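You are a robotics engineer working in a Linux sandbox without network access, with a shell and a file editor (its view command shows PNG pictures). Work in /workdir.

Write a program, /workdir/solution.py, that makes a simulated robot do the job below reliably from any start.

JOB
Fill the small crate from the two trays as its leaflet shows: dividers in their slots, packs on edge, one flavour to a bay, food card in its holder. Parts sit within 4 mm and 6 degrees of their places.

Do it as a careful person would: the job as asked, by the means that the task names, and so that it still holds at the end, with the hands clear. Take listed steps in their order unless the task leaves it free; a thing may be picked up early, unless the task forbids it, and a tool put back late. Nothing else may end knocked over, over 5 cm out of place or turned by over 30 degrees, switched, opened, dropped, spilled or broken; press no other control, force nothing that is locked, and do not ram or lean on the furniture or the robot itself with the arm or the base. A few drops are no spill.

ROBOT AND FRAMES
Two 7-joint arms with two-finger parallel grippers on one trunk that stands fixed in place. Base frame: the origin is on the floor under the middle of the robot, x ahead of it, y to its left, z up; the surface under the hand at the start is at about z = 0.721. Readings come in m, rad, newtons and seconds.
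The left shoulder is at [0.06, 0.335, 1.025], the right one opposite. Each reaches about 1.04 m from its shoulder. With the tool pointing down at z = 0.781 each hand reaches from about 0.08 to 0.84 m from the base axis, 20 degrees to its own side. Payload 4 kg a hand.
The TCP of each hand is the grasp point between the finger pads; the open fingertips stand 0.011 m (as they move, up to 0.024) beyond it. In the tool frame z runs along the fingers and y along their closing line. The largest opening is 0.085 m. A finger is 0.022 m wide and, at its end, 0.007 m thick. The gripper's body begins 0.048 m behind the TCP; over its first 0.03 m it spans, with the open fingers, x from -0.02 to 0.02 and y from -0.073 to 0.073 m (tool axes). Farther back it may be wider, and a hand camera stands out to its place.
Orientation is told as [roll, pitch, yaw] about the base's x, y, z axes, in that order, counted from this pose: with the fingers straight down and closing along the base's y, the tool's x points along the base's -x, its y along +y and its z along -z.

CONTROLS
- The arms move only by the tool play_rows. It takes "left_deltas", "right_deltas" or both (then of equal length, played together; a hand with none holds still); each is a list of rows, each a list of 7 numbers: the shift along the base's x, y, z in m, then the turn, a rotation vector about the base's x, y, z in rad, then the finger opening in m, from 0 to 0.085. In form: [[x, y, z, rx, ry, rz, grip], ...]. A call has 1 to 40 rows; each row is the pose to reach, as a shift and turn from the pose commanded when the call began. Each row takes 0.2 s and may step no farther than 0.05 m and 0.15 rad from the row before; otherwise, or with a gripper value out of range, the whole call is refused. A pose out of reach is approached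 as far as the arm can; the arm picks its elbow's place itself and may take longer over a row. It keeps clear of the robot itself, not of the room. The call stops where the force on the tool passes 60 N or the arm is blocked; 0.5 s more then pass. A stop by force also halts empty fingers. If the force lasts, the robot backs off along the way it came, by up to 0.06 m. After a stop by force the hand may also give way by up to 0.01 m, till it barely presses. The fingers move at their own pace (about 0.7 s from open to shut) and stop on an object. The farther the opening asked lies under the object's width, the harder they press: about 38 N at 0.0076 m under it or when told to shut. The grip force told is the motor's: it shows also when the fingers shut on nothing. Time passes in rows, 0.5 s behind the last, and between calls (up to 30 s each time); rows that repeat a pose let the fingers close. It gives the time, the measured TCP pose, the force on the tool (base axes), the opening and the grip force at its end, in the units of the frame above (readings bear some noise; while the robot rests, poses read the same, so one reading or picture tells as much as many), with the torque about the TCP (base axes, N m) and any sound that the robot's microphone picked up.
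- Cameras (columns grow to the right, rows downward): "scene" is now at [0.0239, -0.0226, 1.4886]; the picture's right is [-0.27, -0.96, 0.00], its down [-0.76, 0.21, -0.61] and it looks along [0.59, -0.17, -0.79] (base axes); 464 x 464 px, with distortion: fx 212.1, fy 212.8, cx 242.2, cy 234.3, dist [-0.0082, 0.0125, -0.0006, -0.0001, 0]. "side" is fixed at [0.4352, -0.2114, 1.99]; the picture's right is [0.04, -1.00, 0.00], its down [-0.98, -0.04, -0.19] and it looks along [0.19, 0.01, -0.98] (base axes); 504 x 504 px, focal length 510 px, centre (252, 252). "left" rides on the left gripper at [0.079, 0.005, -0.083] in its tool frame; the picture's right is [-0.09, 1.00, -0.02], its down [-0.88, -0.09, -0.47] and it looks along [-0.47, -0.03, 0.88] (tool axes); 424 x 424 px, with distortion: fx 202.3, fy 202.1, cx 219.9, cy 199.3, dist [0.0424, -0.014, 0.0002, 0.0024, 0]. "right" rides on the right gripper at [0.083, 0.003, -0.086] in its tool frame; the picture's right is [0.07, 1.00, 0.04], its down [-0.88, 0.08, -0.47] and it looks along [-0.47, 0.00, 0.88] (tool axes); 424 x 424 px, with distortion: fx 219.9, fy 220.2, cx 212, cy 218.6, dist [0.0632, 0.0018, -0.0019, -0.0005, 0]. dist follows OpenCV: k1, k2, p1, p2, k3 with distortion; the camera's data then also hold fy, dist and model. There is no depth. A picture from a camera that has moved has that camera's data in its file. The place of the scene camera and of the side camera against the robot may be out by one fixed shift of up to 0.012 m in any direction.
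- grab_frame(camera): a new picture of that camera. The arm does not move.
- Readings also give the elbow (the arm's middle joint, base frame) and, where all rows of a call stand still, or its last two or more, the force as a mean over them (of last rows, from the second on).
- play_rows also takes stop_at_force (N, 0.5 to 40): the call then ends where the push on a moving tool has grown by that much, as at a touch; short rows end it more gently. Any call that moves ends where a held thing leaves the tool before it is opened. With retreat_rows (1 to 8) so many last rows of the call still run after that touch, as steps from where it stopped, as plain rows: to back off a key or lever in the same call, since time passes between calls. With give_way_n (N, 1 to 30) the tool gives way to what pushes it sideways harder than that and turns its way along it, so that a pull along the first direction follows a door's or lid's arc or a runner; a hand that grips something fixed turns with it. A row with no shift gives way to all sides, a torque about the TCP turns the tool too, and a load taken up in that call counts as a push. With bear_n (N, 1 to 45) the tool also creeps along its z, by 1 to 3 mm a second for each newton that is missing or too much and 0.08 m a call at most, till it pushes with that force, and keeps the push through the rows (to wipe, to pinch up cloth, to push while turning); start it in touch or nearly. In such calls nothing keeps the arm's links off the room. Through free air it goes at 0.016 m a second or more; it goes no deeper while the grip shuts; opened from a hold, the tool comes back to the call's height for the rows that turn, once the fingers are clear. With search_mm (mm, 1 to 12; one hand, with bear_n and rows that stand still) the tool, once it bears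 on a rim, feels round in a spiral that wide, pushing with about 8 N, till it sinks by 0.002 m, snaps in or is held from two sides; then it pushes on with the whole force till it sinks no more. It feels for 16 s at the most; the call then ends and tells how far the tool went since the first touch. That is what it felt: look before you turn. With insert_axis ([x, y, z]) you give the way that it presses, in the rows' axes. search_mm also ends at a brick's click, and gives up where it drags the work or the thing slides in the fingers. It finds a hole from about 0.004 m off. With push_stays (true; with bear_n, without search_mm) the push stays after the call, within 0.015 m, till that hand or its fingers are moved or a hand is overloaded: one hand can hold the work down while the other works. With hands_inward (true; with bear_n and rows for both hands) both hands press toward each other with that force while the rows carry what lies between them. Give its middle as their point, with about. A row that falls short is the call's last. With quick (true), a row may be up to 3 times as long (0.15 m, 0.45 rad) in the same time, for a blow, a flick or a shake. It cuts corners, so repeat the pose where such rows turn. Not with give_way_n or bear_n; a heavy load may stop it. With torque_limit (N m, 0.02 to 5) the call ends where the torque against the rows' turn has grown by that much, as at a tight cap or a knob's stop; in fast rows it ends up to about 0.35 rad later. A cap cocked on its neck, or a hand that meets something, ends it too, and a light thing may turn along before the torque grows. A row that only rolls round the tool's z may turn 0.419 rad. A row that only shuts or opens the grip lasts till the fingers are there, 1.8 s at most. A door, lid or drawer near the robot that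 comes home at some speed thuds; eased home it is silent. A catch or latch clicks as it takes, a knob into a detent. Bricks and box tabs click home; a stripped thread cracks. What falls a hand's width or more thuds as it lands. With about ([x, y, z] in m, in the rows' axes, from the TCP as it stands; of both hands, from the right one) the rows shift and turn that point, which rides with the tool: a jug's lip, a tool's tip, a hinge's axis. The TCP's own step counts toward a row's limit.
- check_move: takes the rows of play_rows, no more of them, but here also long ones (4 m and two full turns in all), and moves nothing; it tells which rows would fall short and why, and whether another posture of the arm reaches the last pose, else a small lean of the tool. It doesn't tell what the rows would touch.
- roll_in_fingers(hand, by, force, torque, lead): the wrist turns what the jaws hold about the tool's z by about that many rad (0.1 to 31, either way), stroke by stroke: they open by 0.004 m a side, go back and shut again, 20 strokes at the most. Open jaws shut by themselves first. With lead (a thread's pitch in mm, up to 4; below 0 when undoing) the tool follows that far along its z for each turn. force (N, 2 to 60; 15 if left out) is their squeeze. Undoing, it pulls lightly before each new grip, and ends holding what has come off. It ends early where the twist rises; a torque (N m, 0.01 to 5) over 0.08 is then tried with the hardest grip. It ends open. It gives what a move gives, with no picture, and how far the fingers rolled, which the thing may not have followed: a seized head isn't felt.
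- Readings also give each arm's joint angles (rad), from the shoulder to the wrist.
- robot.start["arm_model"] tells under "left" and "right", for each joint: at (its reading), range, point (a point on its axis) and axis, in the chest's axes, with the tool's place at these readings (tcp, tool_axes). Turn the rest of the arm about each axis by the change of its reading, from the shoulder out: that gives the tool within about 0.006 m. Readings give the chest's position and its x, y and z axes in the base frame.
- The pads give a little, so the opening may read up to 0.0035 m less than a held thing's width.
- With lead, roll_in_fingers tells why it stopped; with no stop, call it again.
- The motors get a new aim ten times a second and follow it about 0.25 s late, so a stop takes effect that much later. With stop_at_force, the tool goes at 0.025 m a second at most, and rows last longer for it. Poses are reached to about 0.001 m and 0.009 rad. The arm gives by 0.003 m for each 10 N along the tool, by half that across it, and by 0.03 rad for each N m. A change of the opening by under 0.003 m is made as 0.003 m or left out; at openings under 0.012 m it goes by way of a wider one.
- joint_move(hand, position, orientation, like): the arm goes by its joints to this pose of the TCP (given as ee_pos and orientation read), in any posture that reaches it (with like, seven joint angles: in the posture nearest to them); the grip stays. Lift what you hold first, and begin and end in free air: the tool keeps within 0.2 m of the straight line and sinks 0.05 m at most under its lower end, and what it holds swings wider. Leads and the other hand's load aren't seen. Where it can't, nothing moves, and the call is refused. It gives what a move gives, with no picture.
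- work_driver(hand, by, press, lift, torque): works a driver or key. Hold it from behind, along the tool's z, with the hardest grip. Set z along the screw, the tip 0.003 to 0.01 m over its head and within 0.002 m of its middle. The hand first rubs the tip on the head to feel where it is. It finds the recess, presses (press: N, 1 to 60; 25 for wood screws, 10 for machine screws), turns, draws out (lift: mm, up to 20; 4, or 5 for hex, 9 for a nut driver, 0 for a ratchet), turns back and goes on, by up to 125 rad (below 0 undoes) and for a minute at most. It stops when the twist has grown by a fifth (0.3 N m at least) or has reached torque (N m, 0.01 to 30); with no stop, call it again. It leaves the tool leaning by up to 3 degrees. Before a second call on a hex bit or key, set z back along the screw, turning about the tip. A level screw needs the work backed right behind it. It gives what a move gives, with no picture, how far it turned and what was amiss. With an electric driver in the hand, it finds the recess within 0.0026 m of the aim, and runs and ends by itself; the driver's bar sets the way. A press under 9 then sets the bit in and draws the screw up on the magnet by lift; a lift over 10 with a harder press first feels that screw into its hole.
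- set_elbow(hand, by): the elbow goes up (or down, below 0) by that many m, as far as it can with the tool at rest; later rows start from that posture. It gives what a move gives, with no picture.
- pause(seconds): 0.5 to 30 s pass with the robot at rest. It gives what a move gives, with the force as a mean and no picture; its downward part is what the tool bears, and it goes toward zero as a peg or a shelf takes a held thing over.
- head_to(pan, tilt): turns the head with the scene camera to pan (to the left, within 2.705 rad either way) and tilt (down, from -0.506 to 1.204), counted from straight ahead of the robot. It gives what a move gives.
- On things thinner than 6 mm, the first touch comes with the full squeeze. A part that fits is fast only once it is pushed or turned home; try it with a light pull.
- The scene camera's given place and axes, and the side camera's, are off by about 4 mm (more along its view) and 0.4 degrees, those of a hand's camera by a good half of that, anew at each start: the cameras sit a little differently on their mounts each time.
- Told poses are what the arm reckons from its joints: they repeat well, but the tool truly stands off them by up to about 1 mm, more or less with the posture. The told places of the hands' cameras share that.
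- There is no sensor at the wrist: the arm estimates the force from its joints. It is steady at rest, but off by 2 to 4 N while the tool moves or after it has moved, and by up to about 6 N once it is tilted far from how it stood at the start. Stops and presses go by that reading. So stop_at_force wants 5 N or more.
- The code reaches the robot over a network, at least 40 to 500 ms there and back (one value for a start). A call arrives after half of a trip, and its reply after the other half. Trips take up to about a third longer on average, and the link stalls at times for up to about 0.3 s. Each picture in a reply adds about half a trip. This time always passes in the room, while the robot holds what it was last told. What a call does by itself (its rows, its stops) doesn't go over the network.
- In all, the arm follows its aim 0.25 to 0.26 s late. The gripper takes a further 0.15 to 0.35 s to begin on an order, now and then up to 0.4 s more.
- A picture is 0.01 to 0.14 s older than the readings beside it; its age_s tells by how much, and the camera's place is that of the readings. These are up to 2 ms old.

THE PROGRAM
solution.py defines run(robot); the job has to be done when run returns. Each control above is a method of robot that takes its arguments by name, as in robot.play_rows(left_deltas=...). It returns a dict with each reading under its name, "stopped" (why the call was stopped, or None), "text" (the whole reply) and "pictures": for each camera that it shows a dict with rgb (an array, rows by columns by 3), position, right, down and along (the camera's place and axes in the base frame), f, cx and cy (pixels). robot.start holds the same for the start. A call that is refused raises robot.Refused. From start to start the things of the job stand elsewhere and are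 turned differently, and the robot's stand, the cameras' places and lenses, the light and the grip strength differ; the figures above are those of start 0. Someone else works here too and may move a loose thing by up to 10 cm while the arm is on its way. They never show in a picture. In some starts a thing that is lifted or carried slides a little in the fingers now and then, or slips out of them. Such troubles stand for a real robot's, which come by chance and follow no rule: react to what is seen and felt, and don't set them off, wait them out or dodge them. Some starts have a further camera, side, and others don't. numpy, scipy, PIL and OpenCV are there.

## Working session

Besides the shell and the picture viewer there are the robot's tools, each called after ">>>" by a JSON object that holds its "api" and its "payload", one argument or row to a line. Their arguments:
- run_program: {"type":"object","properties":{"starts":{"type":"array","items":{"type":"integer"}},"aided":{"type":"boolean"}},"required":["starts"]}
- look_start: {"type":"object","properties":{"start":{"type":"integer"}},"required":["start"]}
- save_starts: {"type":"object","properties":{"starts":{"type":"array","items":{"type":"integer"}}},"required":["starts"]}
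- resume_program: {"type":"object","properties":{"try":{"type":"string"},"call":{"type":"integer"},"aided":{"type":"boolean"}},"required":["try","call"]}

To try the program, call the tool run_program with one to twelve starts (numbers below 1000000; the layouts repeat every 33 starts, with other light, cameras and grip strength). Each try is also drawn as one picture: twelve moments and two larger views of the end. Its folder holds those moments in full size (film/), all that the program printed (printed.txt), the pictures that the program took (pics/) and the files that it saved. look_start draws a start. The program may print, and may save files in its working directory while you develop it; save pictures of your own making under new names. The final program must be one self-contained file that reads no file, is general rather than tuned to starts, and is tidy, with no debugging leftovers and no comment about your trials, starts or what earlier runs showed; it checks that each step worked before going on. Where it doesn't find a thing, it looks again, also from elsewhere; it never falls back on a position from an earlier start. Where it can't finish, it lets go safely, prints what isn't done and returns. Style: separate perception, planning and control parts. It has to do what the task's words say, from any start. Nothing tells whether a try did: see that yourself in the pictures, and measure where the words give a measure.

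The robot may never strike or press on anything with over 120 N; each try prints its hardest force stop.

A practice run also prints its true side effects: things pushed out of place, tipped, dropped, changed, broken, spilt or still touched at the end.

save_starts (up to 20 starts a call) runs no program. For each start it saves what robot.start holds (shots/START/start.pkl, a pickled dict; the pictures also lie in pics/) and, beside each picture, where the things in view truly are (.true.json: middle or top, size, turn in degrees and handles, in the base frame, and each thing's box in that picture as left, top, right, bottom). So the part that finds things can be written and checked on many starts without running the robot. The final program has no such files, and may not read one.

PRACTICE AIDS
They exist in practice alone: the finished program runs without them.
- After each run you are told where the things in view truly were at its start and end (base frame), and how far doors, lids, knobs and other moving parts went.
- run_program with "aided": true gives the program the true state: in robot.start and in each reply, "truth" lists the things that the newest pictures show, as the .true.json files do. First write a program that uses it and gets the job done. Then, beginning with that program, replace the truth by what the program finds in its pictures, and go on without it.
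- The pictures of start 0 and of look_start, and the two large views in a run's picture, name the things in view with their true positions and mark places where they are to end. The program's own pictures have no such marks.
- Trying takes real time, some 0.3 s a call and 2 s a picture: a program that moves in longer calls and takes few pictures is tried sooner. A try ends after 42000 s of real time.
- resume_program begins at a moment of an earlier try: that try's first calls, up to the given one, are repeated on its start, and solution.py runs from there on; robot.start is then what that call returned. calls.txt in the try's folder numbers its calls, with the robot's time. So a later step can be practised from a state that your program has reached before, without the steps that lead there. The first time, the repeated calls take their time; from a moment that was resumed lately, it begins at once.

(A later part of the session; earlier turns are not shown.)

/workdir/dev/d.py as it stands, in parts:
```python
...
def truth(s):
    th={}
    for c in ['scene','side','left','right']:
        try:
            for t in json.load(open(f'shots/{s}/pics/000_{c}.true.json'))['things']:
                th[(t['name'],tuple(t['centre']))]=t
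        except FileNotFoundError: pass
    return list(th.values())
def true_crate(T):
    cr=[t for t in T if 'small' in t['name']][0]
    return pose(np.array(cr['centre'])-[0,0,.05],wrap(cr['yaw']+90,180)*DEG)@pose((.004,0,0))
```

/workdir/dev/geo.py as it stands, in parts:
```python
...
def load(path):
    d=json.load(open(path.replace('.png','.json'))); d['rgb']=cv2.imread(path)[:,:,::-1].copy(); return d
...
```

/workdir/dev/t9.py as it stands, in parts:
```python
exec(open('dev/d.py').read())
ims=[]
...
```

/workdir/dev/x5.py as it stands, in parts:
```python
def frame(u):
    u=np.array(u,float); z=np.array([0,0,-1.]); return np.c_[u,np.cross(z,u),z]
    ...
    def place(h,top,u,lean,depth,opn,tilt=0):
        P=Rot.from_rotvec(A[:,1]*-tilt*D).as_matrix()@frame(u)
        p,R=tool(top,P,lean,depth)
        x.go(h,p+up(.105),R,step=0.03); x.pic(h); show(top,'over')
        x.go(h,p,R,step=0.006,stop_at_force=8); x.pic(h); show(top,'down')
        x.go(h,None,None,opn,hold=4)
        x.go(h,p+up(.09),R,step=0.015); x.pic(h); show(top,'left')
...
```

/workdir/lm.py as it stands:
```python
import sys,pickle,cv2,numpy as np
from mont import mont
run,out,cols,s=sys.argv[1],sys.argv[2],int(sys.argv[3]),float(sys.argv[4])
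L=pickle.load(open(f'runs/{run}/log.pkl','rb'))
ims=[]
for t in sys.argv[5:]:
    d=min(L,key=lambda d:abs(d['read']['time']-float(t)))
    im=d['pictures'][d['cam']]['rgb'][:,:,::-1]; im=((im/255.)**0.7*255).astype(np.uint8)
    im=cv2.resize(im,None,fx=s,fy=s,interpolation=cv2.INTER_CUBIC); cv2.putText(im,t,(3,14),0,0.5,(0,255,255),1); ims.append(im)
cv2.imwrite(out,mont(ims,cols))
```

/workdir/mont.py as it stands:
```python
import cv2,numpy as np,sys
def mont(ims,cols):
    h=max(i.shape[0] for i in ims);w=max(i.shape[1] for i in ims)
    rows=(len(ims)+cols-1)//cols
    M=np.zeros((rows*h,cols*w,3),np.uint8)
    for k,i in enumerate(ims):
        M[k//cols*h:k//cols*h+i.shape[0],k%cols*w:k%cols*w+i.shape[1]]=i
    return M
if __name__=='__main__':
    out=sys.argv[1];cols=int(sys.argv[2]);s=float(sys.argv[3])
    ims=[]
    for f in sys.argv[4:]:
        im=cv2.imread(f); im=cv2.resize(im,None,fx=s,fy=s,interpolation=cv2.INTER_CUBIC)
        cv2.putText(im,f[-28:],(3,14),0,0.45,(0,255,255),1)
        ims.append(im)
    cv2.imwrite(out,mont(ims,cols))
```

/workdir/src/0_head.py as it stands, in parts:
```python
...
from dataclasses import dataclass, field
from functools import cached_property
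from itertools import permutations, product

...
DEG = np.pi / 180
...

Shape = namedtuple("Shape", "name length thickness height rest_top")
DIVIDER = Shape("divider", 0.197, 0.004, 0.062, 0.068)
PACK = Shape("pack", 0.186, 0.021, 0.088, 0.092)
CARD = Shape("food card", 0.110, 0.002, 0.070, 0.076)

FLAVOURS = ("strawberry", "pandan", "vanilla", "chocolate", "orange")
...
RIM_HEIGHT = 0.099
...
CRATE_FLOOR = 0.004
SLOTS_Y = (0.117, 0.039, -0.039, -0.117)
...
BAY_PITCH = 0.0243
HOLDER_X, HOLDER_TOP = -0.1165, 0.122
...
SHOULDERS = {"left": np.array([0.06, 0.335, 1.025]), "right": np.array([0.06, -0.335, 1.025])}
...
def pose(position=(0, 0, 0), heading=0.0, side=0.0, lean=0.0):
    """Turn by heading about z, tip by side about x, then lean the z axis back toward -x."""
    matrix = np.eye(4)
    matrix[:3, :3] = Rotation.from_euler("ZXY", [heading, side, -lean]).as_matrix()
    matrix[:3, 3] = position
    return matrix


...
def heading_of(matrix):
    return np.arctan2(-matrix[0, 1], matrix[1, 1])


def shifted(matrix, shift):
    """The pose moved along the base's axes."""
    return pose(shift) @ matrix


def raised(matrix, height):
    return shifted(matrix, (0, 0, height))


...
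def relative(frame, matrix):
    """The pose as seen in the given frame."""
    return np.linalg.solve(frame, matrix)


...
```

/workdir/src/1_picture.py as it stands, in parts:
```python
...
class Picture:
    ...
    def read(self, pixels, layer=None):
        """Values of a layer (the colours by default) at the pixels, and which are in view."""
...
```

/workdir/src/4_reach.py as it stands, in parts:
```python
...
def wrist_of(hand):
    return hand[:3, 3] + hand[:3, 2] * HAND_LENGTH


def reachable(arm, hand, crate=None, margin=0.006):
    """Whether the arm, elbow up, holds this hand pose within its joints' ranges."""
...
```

View /workdir/v/a.png

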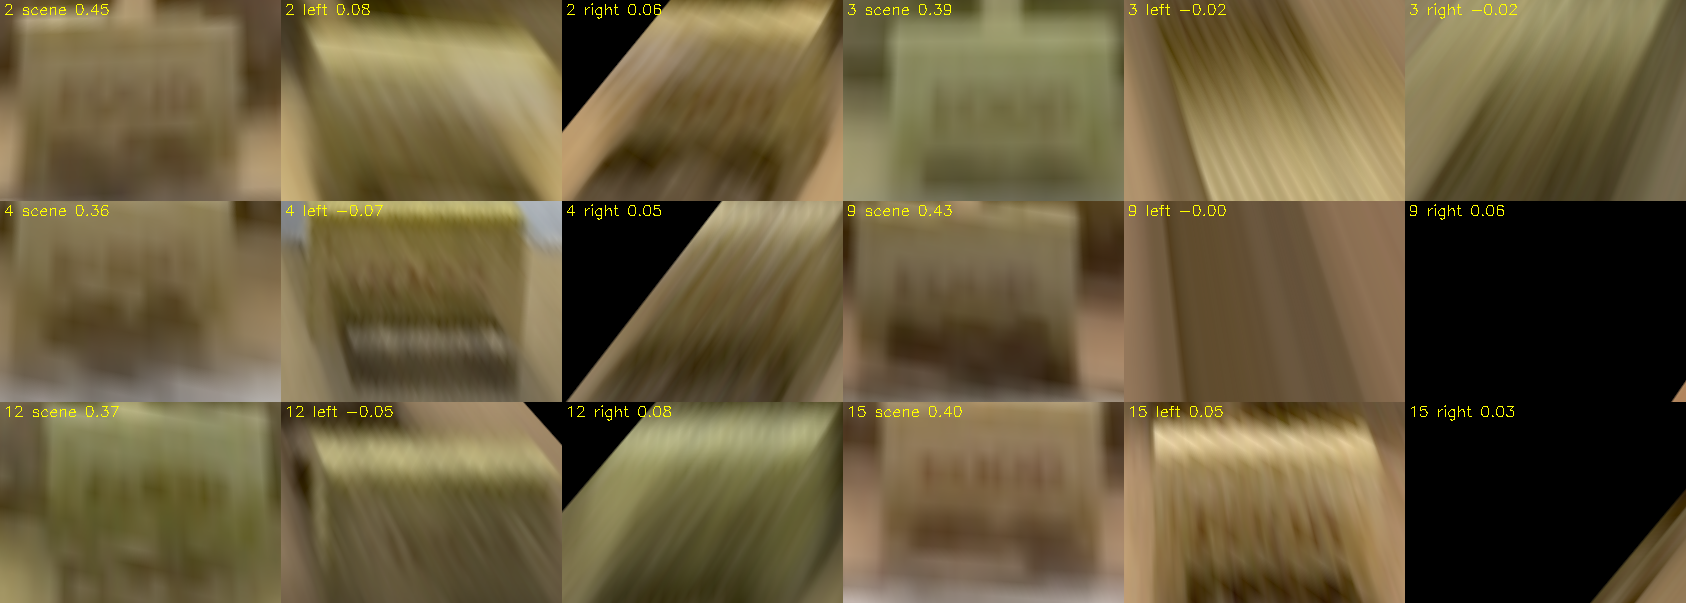

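```bash
cd /workdir && python - <<'E'
import re
s=open('src/0_head.py').read()
s=s.replace('''Shape = namedtuple("Shape", "name length thickness height rest_top")
DIVIDER = Shape("divider", 0.197, 0.004, 0.062, 0.068)
PACK = Shape("pack", 0.186, 0.021, 0.088, 0.092)
CARD = Shape("food card", 0.110, 0.002, 0.070, 0.076)
''','''Shape = namedtuple("Shape", "name length thickness height rest_top grip_depth")
DIVIDER = Shape("divider", 0.197, 0.004, 0.062, 0.068, 0.015)
PACK = Shape("pack", 0.186, 0.021, 0.088, 0.092, 0.013)
CARD = Shape("food card", 0.110, 0.002, 0.070, 0.076, 0.012)
''')
open('src/0_head.py','w').write(s)
E
cat > src/5_plan.py <<'E'
# ======================================================================================
# Planning: grasps and routes
# ======================================================================================

@dataclass(eq=False)
class Spot:
    """Somewhere for a part to stand: a pose on a carrier (the crate, a tray or the table)."""
    carrier: "Carrier"
    local: np.ndarray
    shape: Shape
    holds: str = None
    wants: str = None
    nearer: "Spot" = None

    @property
    def top(self):
        return self.carrier.frame @ self.local


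@dataclass(eq=False)
class Carrier:
    frame: np.ndarray
    spots: list = field(default_factory=list)


Pick = namedtuple("Pick", "flip side tilt twist")
Transfer = namedtuple("Transfer", "source target arm lean pick flip cost")

LIFT = 0.012
HOVER = 0.04


def in_hand(shape, lean):
    """The pose of a gripped part in the hand's frame."""
    return np.linalg.inv(pose((0, 0, -shape.grip_depth), lean=lean))


def carry_height(crate, shape):
    """The height of a part's top edge when its foot clears the crate's rim."""
    return crate[2, 3] + RIM_HEIGHT + shape.height + LIFT


def pick_poses(top, shape, lean, pick, crate):
    """The hand over the part, astride it, gripping it and with the part lifted clear.

    For a pack that stands far off the hand comes in tipped by pick.side, tips the pack over its
    near foot by pick.tilt and grips it with pick.twist left between the two.
    """
    top = top @ pose(heading=pick.flip)
    half = (0, 0, -shape.grip_depth / 2)
    foot = np.array([0, -np.sign(pick.side) * shape.thickness / 2, -shape.height])
    tipped = top @ pose(foot, side=pick.tilt) @ pose(-foot)
    astride = top @ pose(half, side=pick.side) @ pose(half, lean=lean)
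    gripping = tipped @ pose(half, side=pick.twist) @ pose(half, lean=lean)
    above = (top @ pose(side=pick.side))[:3, 2] * (HOVER + shape.grip_depth)
    rise = tipped[:3, 2] * (carry_height(crate, shape) - top[2, 3])
    return shifted(astride, above), astride, gripping, shifted(gripping, rise)


def place_poses(top, shape, lean, flip, crate):
    """The hand with the part over its place, and with the part set down."""
    down = top @ pose(heading=flip) @ np.linalg.inv(in_hand(shape, lean))
    return raised(down, max(carry_height(crate, shape) - top[2, 3], shape.height * 0.8)), down


class Planner:
    """Finds the transfers that bring a part to its place, by way of free spots if need be."""

    LEANS = np.arange(0, 46, 5) * DEG

    def __init__(self, crate):
        self.crate = crate
        self.pick = cache(self._pick)
        self.place = cache(self._place)
        self.transfer = cache(self._transfer)

    def _reaches(self, arm, hands):
        return all(reachable(arm, hand, self.crate) for hand in hands)

    def _pick(self, spot, arm, lean, room):
        """The least tipped way to take the part; room tells that its near side is free."""
        options = []
        for flip in (0, np.pi):
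            across = (spot.top @ pose(heading=flip))[:3, 1]
            sign = np.sign(across @ (spot.top[:3, 3] - SHOULDERS[arm]))

            def poses(*angles):
                pick = Pick(flip, *(sign * DEG * np.array(angles)))
                return pick_poses(spot.top, spot.shape, lean, pick, self.crate)

            in_tray = spot.carrier.frame is not self.crate and spot.shape is PACK
            most_side, most_tilt, most_twist = ((28, 11, 12) if room else (8, 4, 2)) if in_tray \
                else (0, 0, 0)
            tips = [(min(n, most_tilt), max(n - most_tilt, 0))
                    for n in range(most_tilt + most_twist + 1)]
            grip = next((t for t in tips if self._reaches(arm, poses(1e-6, *t)[2:])), None)
            side = grip and next((s for s in range(sum(grip), most_side + 1)
                                  if self._reaches(arm, poses(s, *grip)[:2])), None)
            if side is not None:
                options.append((0.1 * (side + grip[0]) + 0.6 * grip[1],
                                Pick(flip, *(sign * DEG * np.array([side, *grip])))))
        return min(options, default=None)

    def _place(self, spot, arm, lean):
        return next((flip for flip in (0, np.pi) if self._reaches(
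            arm, place_poses(spot.top, spot.shape, lean, flip, self.crate))), None)

    def _transfer(self, source, target, room):
        options = []
        for arm, lean in product(SHOULDERS, self.LEANS[4 * (source.shape is CARD):]):
            flip = self.place(target, arm, lean)
            picked = flip is not None and self.pick(source, arm, lean, room)
            if picked:
                stretch = sum(np.linalg.norm(spot.top[:3, 3] - SHOULDERS[arm])
                              for spot in (source, target))
                cost = 3 + picked[0] + 2 * lean ** 2 + stretch
                options.append(Transfer(source, target, arm, lean, picked[1], flip, cost))
        return min(options, key=lambda option: option.cost, default=None)

    def route(self, target, stock, stands, most=5):
        """The cheapest transfers that fill the target from the stock; None if there are none.

        Stock spots may be refilled; on the stands the wanted part alone may rest on its way.
        """
        spots = stock + stands
        queue, known, order = [(0, 0, tuple(spot.holds for spot in spots), [])], set(), count(1)
        while queue:
            cost, _, state, route = heappop(queue)
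            if route and route[-1].target is target:
                return route
            if state in known or len(route) == most:
                continue
            known.add(state)
            holds = dict(zip(spots, state))
            for source, goal in self._moves(holds, target, stock):
                step = self.transfer(source, goal, holds.get(source.nearer) is None)
                if step:
                    after = {**holds, source: None, goal: holds[source]}
                    heappush(queue, (cost + step.cost, next(order),
                                     tuple(after[spot] for spot in spots), route + [step]))
        return None

    @staticmethod
    def _moves(holds, target, stock):
        """The wanted parts may go anywhere; those in their way go to free slots of their tray."""
        free = [spot for spot, kind in holds.items() if kind is None and spot.shape is PACK]
        for source in [spot for spot, kind in holds.items() if kind == target.wants]:
            yield from ((source, goal) for goal in [target] + free * (source.shape is PACK))
            while holds.get(source.nearer) is not None:
                source = source.nearer
                yield from ((source, goal) for goal in free
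                            if goal in stock and goal.carrier is source.carrier)


def places_in(crate):
    """The parts' places in the leaflet's order, and the middles of the bays as stands."""
    def spot(x, y, z, shape, wants=None, heading=0.0):
        return Spot(crate, pose((x, y, z), heading), shape, wants=wants)

    places = [spot(0, y, CRATE_FLOOR + DIVIDER.height, DIVIDER, DIVIDER.name) for y in SLOTS_Y]
    places += [spot(0, y + offset * BAY_PITCH, CRATE_FLOOR + PACK.height, PACK, flavour)
               for flavour, y in zip(FLAVOURS, BAYS_Y) for offset in (1, 0, -1)]
    places.append(spot(HOLDER_X, 0, HOLDER_TOP, CARD, CARD.name, np.pi / 2))
    return places, [spot(0, y, CRATE_FLOOR + PACK.height, PACK) for y in BAYS_Y]


E
sed -i 's/from functools import cached_property/from functools import cache, cached_property\nfrom heapq import heappop, heappush/; s/from itertools import permutations, product/from itertools import count, product/' src/0_head.py
grep -n "count" src/*.py | grep -v "^src/5" | head -20
cat > dev/p1.py <<'E'
exec(open('dev/d.py').read())
def layout(s):
    T=truth(s); c=true_crate(T); crate=Carrier(c)
    P=sorted([t for t in T if 'pack' in t['name']],key=lambda t:relative(c,top(t))[0,3])
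    L=[t for t in P if relative(c,top(t))[1,3]>0]; R=[t for t in P if relative(c,top(t))[1,3]<0]
    full={f[0]:f for f in FLAVOURS}; rng=np.random.default_rng(s)
    stock=[]
    def fr(t):
        f=top(t)@pose(heading=np.pi/2)
        return f if f[0,0]>0 else f@pose(heading=np.pi)
    fl,fr_=fr(L[0]),fr(R[0])
    k0=max(0,int(round((relative(c,fr_)[0,3]+.2)/.04))); fr_=fr_@pose((-.04*k0,0,0))
    kinds=[[None]*8,[None]*7]
    for kk,F,G in((kinds[0],fl,L),(kinds[1],fr_,R)):
        for t in G:
            k=int(round(relative(F,top(t))[0,3]/.04))
            if 0<=k<len(kk): kk[k]=full[t['name'][0]]
    rest=[f for f in FLAVOURS for _ in range(3-(kinds[0]+kinds[1]).count(f))]; rng.shuffle(rest)
    for kk,F in zip(kinds,(fl,fr_)):
        tr=Carrier(F); prev=None
        for k in range(len(kk)):
            prev=Spot(tr,pose((.04*k,0,0),np.pi/2),PACK,kk[k] or rest.pop(),nearer=prev); prev.tag='%s%d'%('LR'[F is fr_],k); stock.append(prev)
    for t in T:
        for w,sh in(('divider',DIVIDER),('food',CARD)):
            if w in t['name']: sp=Spot(Carrier(top(t)),np.eye(4),sh,sh.name); sp.tag=w[0]; stock.append(sp)
    return crate,stock
for s in map(int,sys.argv[1:]) if len(sys.argv)>1 else range(33):
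    crate,stock=layout(s); places,bays=places_in(crate); pl=Planner(crate.frame); out=[]; t0=time.time(); n=0
    for i,b in enumerate(bays): b.tag='B%d'%i
    for i,p in enumerate(places):
        p.tag=p.wants[0]
        stands=bays[FLAVOURS.index(p.wants)+1:] if p.shape is PACK else []
        r=pl.route(p,stock,stands)
        if r is None: out.append('FAIL'+p.tag); continue
        for m in r:
            m.target.holds,m.source.holds=m.source.holds,None; n+=1
            if len(r)>1 or m.pick.side or m.lean>36*DEG or len(sys.argv)>1: out.append('%s>%s%s%d%s'%(m.source.tag,m.target.tag,m.arm[0],round(m.lean/DEG),'(%d,%d,%d)'%tuple(np.round(np.abs(m.pick[1:])/DEG)) if m.pick.side else ''))
    print(s,n,'%.0fs'%(time.time()-t0),' '.join(out))
E
python dev/p1.py
```

```text
src/0_head.py:12:from itertools import count, product
src/0_head.py:109:    count = int(round(half / step))
src/0_head.py:110:    return np.arange(-count, count + 1) * step
src/1_picture.py:63:        count = len(flat)
src/1_picture.py:64:        flat = np.pad(flat, ((0, -count % 1024), (0, 0))).reshape(-1, 1024, 2)
src/1_picture.py:68:        return (values.reshape(-1, *layer.shape[2:])[:count].reshape(shape + layer.shape[2:]),
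src/1_picture.py:69:                clear.ravel()[:count].reshape(shape) > 0.99)
src/2_parts.py:59:        sums, counts = np.zeros((2, 4, len(xs), len(ys)), np.float32)
src/2_parts.py:69:                counts[index] += np.roll(whole, offset, 0)
src/2_parts.py:70:        means = sums / np.maximum(counts, 1)
src/2_parts.py:71:        ends = np.maximum((counts[0] > 0) * 1.0 + (counts[2] > 0), 1.4)
src/6_control.py:51:        count = int(np.ceil(max(length / step, sweep / (3 * step), 1)))
src/6_control.py:52:        shares = np.arange(1, count + 1) / count
src/6_control.py:54:            speeds = np.r_[0.4, np.ones(count), 0.4]
0 23 2s L4>sr40(1,1,0) L5>L0r45(4,4,0) L6>L1r45(13,10,0) L7>R1r45(24,11,8) R1>vr5 L3>cr25(6,6,0)
1 20 1s R4>sr35(2,2,0) R5>vr20(5,5,0) R6>or10(11,9,0)
2 20 1s R6>cr10(2,2,0)
3 20 1s L7>pl5(3,3,0)
4 20 1s 
5 20 1s R6>or5(2,2,0)
6 21 1s R4>sr40 L7>vl10(1,1,0) R5>R0r0(3,3,0) R6>cr20(9,8,0)
7 20 1s 
8 21 2s L7>vl25(2,2,0) L3>cl40 L5>L0l0 L0>or15
9 20 1s 
10 21 1s L7>pl15(4,4,0) L5>L0l0 L0>or15
11 20 1s L7>sl0(5,4,1)
12 20 2s 
13 22 1s L6>L0l10(5,4,1) L7>vl25(11,9,0) L0>or25(3,3,0) L5>R0l40 R0>or0
14 20 1s R5>sr25(6,4,2) R4>cr10(1,1,0) L5>ol45 R6>or10(12,10,0)
15 20 1s 
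16 21 1s L6>L1l10(2,2,0) L7>pl15(7,6,0) L5>ol40
17 20 1s 
18 20 1s 
19 21 2s L4>sr45(2,2,0) FAILp L5>L1l5(11,10,0) L6>L0l10(18,11,4) L0>vr15 L3>cr25(6,6,0)
20 21 1s L6>vr40(3,3,0) L3>cr20(1,1,0) L7>cl35(17,11,2) L5>L0l0(1,1,0) L0>or10
21 21 1s R6>sr20(2,2,0) L4>sl25(4,4,0) FAILp L3>cr25(13,11,1) L5>L1l15(9,8,0) L6>L0l5(17,11,3) L0>cr25 L1>or25(3,3,0)
22 20 1s L5>ol45
23 21 1s L4>sl25(2,2,0) L6>pr45(5,4,0) L7>R4r45(15,11,0) R4>vr0 L3>cr25(1,1,0) L5>or25(12,10,0)
24 20 1s L6>pl10(1,1,0) L7>vl20(5,5,0) L5>ol40
25 20 1s 
26 21 1s R6>L4l45(3,3,0) L4>sl0 R5>or15(4,4,0)
27 20 1s L7>cl25(6,4,2) L6>ol35(1,1,0)
28 20 1s L7>vl15(1,1,0) R6>vr15(5,4,1) R5>cr5(1,1,0) L5>ol45(2,1,0)
29 20 1s R5>or10(1,1,0) R6>or10(6,6,0)
30 20 1s L6>cl35(2,2,0) L7>cl40(10,8,0) L5>or20(7,7,0)
31 20 2s 
32 20 1s L5>or15(3,3,0) L7>or15(13,11,1)
```

```bash
cd /workdir && python - <<'E'
s=open('src/5_plan.py').read()
s=s.replace('''    """The hand over the part, astride it, gripping it and with the part lifted clear.
''','''    """The hand over the part, astride it, gripping it, drawing it out and holding it clear.
''')
s=s.replace('''    rise = tipped[:3, 2] * (carry_height(crate, shape) - top[2, 3])
    return shifted(astride, above), astride, gripping, shifted(gripping, rise)
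''','''    drawn = shifted(gripping, tipped[:3, 2] * RIB_HEIGHT)
    along = (top @ pose(side=pick.tilt + pick.twist))[:3, 2]
    lifted = shifted(drawn, along * (carry_height(crate, shape) - top[2, 3] - RIB_HEIGHT) / along[2])
    return shifted(astride, above), astride, gripping, drawn, lifted
''')
s=s.replace("HOVER = 0.04\n","HOVER = 0.04\nRIB_HEIGHT = 0.025\n")
open('src/5_plan.py','w').write(s)
E
python dev/p1.py 0 13 19 21 23; cat > dev/p2.py <<'E'
sys_argv=None
import sys; sys.argv=sys.argv[:1]+['4']
exec(open('dev/p1.py').read())
for s in (19,21):
    crate,stock=layout(s); sp=stock[7]; print(sp.top[:3,3],heading_of(sp.top)/DEG)
    for arm in SHOULDERS:
      for lean in (0,15,30,45):
        for flip in(0,np.pi):
            across=(sp.top@pose(heading=flip))[:3,1]; sign=np.sign(across@(sp.top[:3,3]-SHOULDERS[arm]))
            H=pick_poses(sp.top,PACK,lean*DEG,Pick(flip,*(sign*DEG*np.array([28,11,12]))),crate.frame)
            if H[1][:3,0]@(sp.top[:3,3]-SHOULDERS[arm])>-.1: print(arm,lean,round(flip),[(round(np.linalg.norm(wrist_of(h)-SHOULDERS[arm])*1000),int(reachable(arm,h,crate.frame))) for h in H])
E
python dev/p2.py
```

```text
0 23 2s d>dr10 d>dr5 d>dr0 d>dr0 R0>sr20 L1>sr25 L4>sr40(1,1,0) R1>pr10 R5>pr10 L2>pr30 R6>vr20 L0>vr20 L5>L0r45(4,4,0) L6>L1r45(13,10,0) L7>R1r45(24,11,8) R1>vr5 R4>cr0 L1>cr25 L3>cr25(6,6,0) R2>or0 R3>or0 L0>or20 f>fr20
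13 22 2s d>dl10 d>dr10 d>dr5 d>dr0 L1>sl10 L4>sl10 R6>sr25 L2>pl15 R3>pr15 R5>pr15 R2>vr10 L0>vl20 L6>L0l5(5,4,1) L7>vl25(11,9,0) R0>cr5 R4>cr5 L3>cl35 R1>or0 L0>or25(3,3,0) L5>R0l40 R0>or0 f>fr20
19 21 2s d>dr15 d>dr5 d>dr5 d>dr0 R3>sr20 L1>sr20 L4>sr45(2,2,0) R6>pr20 L2>pr30 FAILp R4>vr10 L0>vr15 L5>L1l5(11,10,0) L6>L0l10(18,11,4) L0>vr15 R1>cr5 R5>cr0 L3>cr25(6,6,0) R0>or0 R2>or0 L1>or20 f>fr20
21 21 2s d>dr15 d>dr5 d>dr0 d>dr0 L1>sl25 R6>sr20(2,2,0) L4>sl25(4,4,0) R2>pr15 L2>pl30 FAILp R0>vr5 R5>vr5 L0>vr25 R3>cr0 L3>cr25(13,11,1) L5>L1l15(9,8,0) L6>L0l5(17,11,3) L0>cr25 R1>or0 R4>or0 L1>or25(3,3,0) f>fr20
23 21 2s d>dr10 d>dr5 d>dr0 d>dr0 R5>sr15 L1>sr15 L4>sl25(2,2,0) R0>pr10 L2>pr20 L6>pr45(5,4,0) R4>vr5 L0>vr10 L7>R4r45(15,11,0) R4>vr0 R3>cr0 R6>cr0 L3>cr25(1,1,0) R1>or0 R2>or0 L5>or25(12,11,0) f>fr20
4 20 2s d>dl0 d>dl0 d>dl0 d>dr0 L1>sl0 L4>sl0 R0>sr15 L2>pl0 R2>pr10 R6>pr10 L0>vl15 L7>vl0 R5>vr0 L3>cl0 R3>cr0 R4>cr0 R1>or0 L5>ol5 L6>ol5 f>fr20
[0.9  0.13 0.8 ] 80.99999999999997
left 0 0 [(697, 1), (716, 1), (727, 1), (725, 1), (707, 1)]
left 0 3 [(697, 1), (716, 1), (727, 1), (725, 1), (707, 1)]
left 15 3 [(697, 1), (717, 1), (727, 1), (724, 1), (705, 1)]
right 0 0 [(833, 0), (846, 0), (854, 0), (853, 0), (842, 0)]
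right 15 0 [(777, 0), (791, 0), (799, 0), (798, 0), (785, 0)]
right 30 0 [(737, 0), (755, 0), (760, 0), (758, 0), (740, 0)]
right 45 0 [(718, 1), (740, 0), (742, 0), (738, 0), (713, 1)]
[0.9  0.16 0.8 ] 71.99999999999997
left 0 0 [(690, 1), (709, 1), (720, 1), (718, 1), (700, 1)]
left 0 3 [(690, 1), (709, 1), (720, 1), (718, 1), (700, 1)]
left 15 0 [(687, 1), (707, 1), (717, 1), (715, 1), (696, 1)]
right 0 0 [(876, 0), (885, 0), (892, 0), (892, 0), (885, 0)]
right 15 0 [(807, 0), (818, 0), (824, 0), (824, 0), (816, 0)]
right 30 0 [(751, 0), (765, 0), (770, 0), (768, 0), (756, 0)]
right 45 0 [(716, 1), (734, 0), (735, 0), (732, 0), (712, 1)]
```

```bash
cd /workdir && cat > src/5_plan.py <<'E'
# ======================================================================================
# Planning: grasps and routes
# ======================================================================================

@dataclass(eq=False)
class Carrier:
    """The crate, a tray, or the footing of a single divider or card."""
    frame: np.ndarray
    is_tray: bool = False
    spots: list = field(default_factory=list)

    def add(self, local, shape, **contents):
        self.spots.append(Spot(self, local, shape, **contents))
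        return self.spots[-1]


@dataclass(eq=False)
class Spot:
    """Somewhere for a part to stand, with the kind of part that it holds and that it wants."""
    carrier: Carrier
    local: np.ndarray
    shape: Shape
    holds: str = None
    wants: str = None
    nearer: "Spot" = None

    @property
    def top(self):
        return self.carrier.frame @ self.local


# For a pack that stands far off, the hand comes in tipped by `side`, tips the pack over its near
# foot by `tilt` and grips it with `twist` left between the two. `flip` turns the hand round.
Way = namedtuple("Way", "flip side tilt twist")
Stations = namedtuple("Stations", "above astride gripping drawn lifted")
Transfer = namedtuple("Transfer", "source target arm lean pick place cost")

CLEARANCE = 0.015
HOVER = 0.04
RIB_HEIGHT = 0.025


def in_hand(shape, lean):
    """The pose of a gripped part in the hand's frame."""
    return np.linalg.inv(pose((0, 0, -shape.grip_depth), lean=lean))


def stations(top, shape, lean, way, crate):
    """The hand poses for taking the part up from this pose, or for setting it down there."""
    top = top @ pose(heading=way.flip)
    half = (0, 0, -shape.grip_depth / 2)
    foot = np.array([0, -np.sign(way.side) * shape.thickness / 2, -shape.height])
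    tipped = top @ pose(foot, side=way.tilt) @ pose(-foot)
    astride = top @ pose(half, side=way.side) @ pose(half, lean=lean)
    gripping = tipped @ pose(half, side=way.twist) @ pose(half, lean=lean)
    above = shifted(astride, (top @ pose(side=way.side))[:3, 2] * (HOVER + shape.grip_depth))
    drawn = shifted(gripping, tipped[:3, 2] * RIB_HEIGHT)
    rise = crate[2, 3] + RIM_HEIGHT + CLEARANCE + shape.height - top[2, 3] - RIB_HEIGHT
    along = (top @ pose(side=way.tilt + way.twist))[:3, 2]
    return Stations(above, astride, gripping, drawn, shifted(drawn, along * rise / along[2]))


class Planner:
    """Finds the transfers that bring a part to its place, by way of free spots if need be."""

    LEANS = np.arange(0, 46, 5) * DEG
    UPRIGHT, RELEASING, HEMMED_IN, FREE_TO_TIP = (0, 0, 0), (4, 4, 0), (8, 4, 2), (28, 11, 12)

    def __init__(self, crate):
        self.crate = crate
        self.way = cache(self._way)
        self.transfer = cache(self._transfer)

    def _way(self, spot, arm, lean, limits):
        """The cost and the least tipped way to reach the spot; the limits are in degrees."""
        most_side, most_tilt, most_twist = limits if spot.carrier.is_tray else self.UPRIGHT
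        options = []
        for flip in (0, np.pi):
            across = (spot.top @ pose(heading=flip))[:3, 1]
            unit = np.sign(across @ (spot.top[:3, 3] - SHOULDERS[arm])) * DEG

            def reaches(which, *degrees):
                way = Way(flip, *(unit * np.array(degrees)))
                return all(reachable(arm, hand, self.crate) for hand in
                           stations(spot.top, spot.shape, lean, way, self.crate)[which])

            grips = [(min(tip, most_tilt), max(tip - most_tilt, 0))
                     for tip in range(most_tilt + most_twist + 1)]
            grip = next((g for g in grips if reaches(slice(2, 5), sum(g), *g)), None)
            side = grip and next((side for side in range(sum(grip), most_side + 1)
                                  if reaches(slice(2), side, *grip)), None)
            if side is not None:
                options.append((0.1 * (side + grip[0]) + 0.6 * grip[1],
                                Way(flip, *(unit * np.array([side, *grip])))))
        return min(options, default=None)

    def _transfer(self, source, target, free_to_tip):
        limits = self.FREE_TO_TIP if free_to_tip else self.HEMMED_IN
        options = []
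        for arm, lean in product(SHOULDERS, self.LEANS[4 * (source.shape is CARD):]):
            place = self.way(target, arm, lean, self.RELEASING)
            pick = place and self.way(source, arm, lean, limits)
            if pick:
                stretch = sum(np.linalg.norm(spot.top[:3, 3] - SHOULDERS[arm])
                              for spot in (source, target))
                cost = 3 + pick[0] + 2 * place[0] + 2.5 * lean ** 2 + stretch
                options.append(Transfer(source, target, arm, lean, pick[1], place[1], cost))
        return min(options, key=lambda option: option.cost, default=None)

    def route(self, target, stock, stands, most=5):
        """The cheapest transfers that fill the target from the stock; None if there are none.

        Free spots of the stock may be refilled; on the stands only the wanted part may rest.
        """
        spots = stock + stands
        queue, known, order = [(0, 0, tuple(spot.holds for spot in spots), [])], set(), 0
        while queue:
            cost, _, state, route = heappop(queue)
            if route and route[-1].target is target:
                return route
            if state in known or len(route) == most:
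                continue
            known.add(state)
            holds = dict(zip(spots, state))
            for source, goal in self._moves(holds, target):
                step = self.transfer(source, goal, holds.get(source.nearer) is None)
                if step:
                    after, order = {**holds, source: None, goal: holds[source]}, order + 1
                    heappush(queue, (cost + step.cost, order,
                                     tuple(after[spot] for spot in spots), route + [step]))
        return None

    @staticmethod
    def _moves(holds, target):
        """The wanted parts may go anywhere; those in their way go to free slots of a tray."""
        free = [spot for spot, kind in holds.items() if kind is None and spot.shape is PACK]
        for source in [spot for spot, kind in holds.items() if kind == target.wants]:
            yield from ((source, goal) for goal in [target] + free * (source.shape is PACK))
            while holds.get(source.nearer) is not None:
                source = source.nearer
                yield from ((source, goal) for goal in free if goal.carrier.is_tray)


def lay_out(crate):
    """The parts' places in the leaflet's order, and the middles of the bays as stands."""
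    divider_top, pack_top = CRATE_FLOOR + DIVIDER.height, CRATE_FLOOR + PACK.height
    places = [crate.add(pose((0, y, divider_top)), DIVIDER, wants=DIVIDER.name) for y in SLOTS_Y]
    places += [crate.add(pose((0, y + offset * BAY_PITCH, pack_top)), PACK, wants=flavour)
               for flavour, y in zip(FLAVOURS, BAYS_Y) for offset in (1, 0, -1)]
    places.append(crate.add(pose((HOLDER_X, 0, HOLDER_TOP), np.pi / 2), CARD, wants=CARD.name))
    return places, [crate.add(pose((0, y, pack_top)), PACK) for y in BAYS_Y]


E
sed -i 's/from itertools import count, product/from itertools import product/' src/0_head.py
sed -i 's/tr=Carrier(F)/tr=Carrier(F,True)/; s/places_in(crate)/lay_out(crate)/' dev/p1.py
sed -i "s/ if m.pick.side else ''))/ if m.pick.side else '')+('[%d]'%round(abs(m.place.side)\/DEG) if m.place.side else ''))/" dev/p1.py
python dev/p1.py
```

```text
0 23 3s L4>sr40(1,1,0) L2>pr25(1,1,0) R6>vr10(1,1,0) L5>R0r40(7,6,0) L6>R5r45(13,10,0) L7>R1r45(24,11,8) R1>vr5 L3>cr25(6,6,0)
1 20 2s R4>sr35(2,2,0) R5>vr20(6,6,0) R6>or10(11,10,0)
2 20 2s R6>cr10(2,2,0)
3 20 2s L7>pl5(3,3,0)
4 20 3s 
5 20 2s R6>or5(2,2,0)
6 21 2s R4>sr45(1,1,0) L7>vl10(1,1,0) R5>R0r0(3,3,0) R6>cr20(9,8,0)
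7 20 2s 
8 21 2s L7>vl25(2,2,0) L3>cl40 L5>L0l0 L0>or15
9 20 2s 
10 21 2s L7>pl15(4,4,0) L3>cl40 L5>L0l0 L0>or15
11 20 2s L7>sl0(5,4,1)
12 20 3s 
13 22 3s L6>L0l10(5,4,1) L7>vl25(11,9,0) L0>or25(3,3,0) L5>R0l40 R0>or0
14 20 2s R5>sr25(6,4,2) R4>cr15(1,1,0) L5>ol45 R6>or10(12,10,0)
15 20 2s 
16 20 3s L7>pl30(6,4,2) L6>vl15(2,2,0) L5>ol40
17 20 2s 
18 20 2s 
19 23 3s L4>sr45(2,2,0) L5>R3r45(11,8,0) L6>L2l10(18,11,4) L7>L1l0(26,11,12) L1>pr20 L3>cr25(6,6,0)
20 21 2s L6>vr40(3,3,0) L3>cr20(1,1,0) L7>cl35(17,11,2) L5>L0l0(1,1,0) L0>or10
21 23 3s R6>sr20(2,2,0) L4>sl25(4,4,0) L5>R2r45(9,7,0) L6>L2l5(17,11,3) L7>L1l5(24,11,10) L1>pr30 L2>cr25(7,7,0) L3>cr25(13,11,1)
22 20 3s L5>ol45
23 21 2s L4>sl25(2,2,0) L6>pr45(5,4,1) L7>R4r45(15,11,0) R4>vr0 L3>cr25(1,1,0) L5>or25(12,11,0)
24 20 3s L6>pl10(1,1,0) L7>vl20(5,5,0) L5>ol45(2,2,0)
25 20 3s 
26 21 2s R6>L4l45(3,3,0) L4>sl0 R5>or15(4,4,0)
27 20 2s L7>cl25(5,4,1) L6>ol40(1,1,0)
28 20 2s L7>vl15(1,1,0) R6>vr15(5,4,1) R5>cr5(1,1,0) L5>ol45(2,1,0)
29 20 2s R5>or10(1,1,0) R6>or10(6,6,0)
30 20 2s L6>cl35(2,2,0) L7>cl40(10,8,0) L5>or20(7,7,0)
31 20 2s 
32 20 2s L5>or15(3,3,0) L7>or15(13,11,1)
```

```bash
cd /workdir && rm -f v/a.png && python - <<'E'
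import pickle
for r in('008_start0',):
    L=pickle.load(open(f'runs/{r}/log.pkl','rb')); print([(d['cam'][0],round(d['read']['time'])) for d in L])
E
ls runs/008_start0 | head; sed -n 1,12p runs/008_start0/calls.txt; ls runs/009_start33/pics | head -5
```

```text
[('l', 21), ('l', 26), ('l', 28), ('l', 32), ('l', 38), ('l', 42), ('r', 48), ('r', 53), ('r', 55), ('r', 57), ('r', 62), ('r', 66), ('l', 73), ('l', 78), ('l', 80), ('l', 84), ('l', 90), ('l', 93), ('l', 99), ('l', 102), ('l', 103), ('l', 105), ('l', 106), ('l', 111), ('l', 116), ('l', 120), ('l', 126), ('l', 128), ('l', 130), ('l', 132), ('l', 135), ('l', 137), ('l', 142), ('l', 147), ('l', 150), ('l', 152), ('l', 154), ('l', 156), ('l', 159), ('l', 161), ('l', 166), ('l', 169), ('l', 172), ('l', 175), ('l', 178), ('l', 180), ('l', 182), ('l', 185), ('s', 185), ('r', 192), ('r', 197), ('r', 199), ('r', 200), ('r', 206), ('r', 210), ('r', 212), ('r', 217), ('r', 219), ('r', 220), ('r', 226), ('r', 230), ('r', 234), ('r', 236), ('s', 237)]
calls.txt
film
film.png
log.pkl
pics
printed.txt
solution.py
1 1.4 s play_rows
2 3.3 s play_rows
3 6.5 s play_rows
4 9.5 s play_rows
5 12.7 s play_rows
6 15.7 s play_rows
7 19.7 s play_rows
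8 20.9 s play_rows
9 21.0 s grab_frame
10 23.4 s play_rows
11 25.6 s play_rows
12 25.7 s grab_frame
000_left.json
000_left.png
000_right.json
000_right.png
000_scene.json
```

```bash
cd /workdir && python lm.py 008_start0 v/a.png 4 1 21 32 42 48 57 66 84 93
```

```text
(no output)
```

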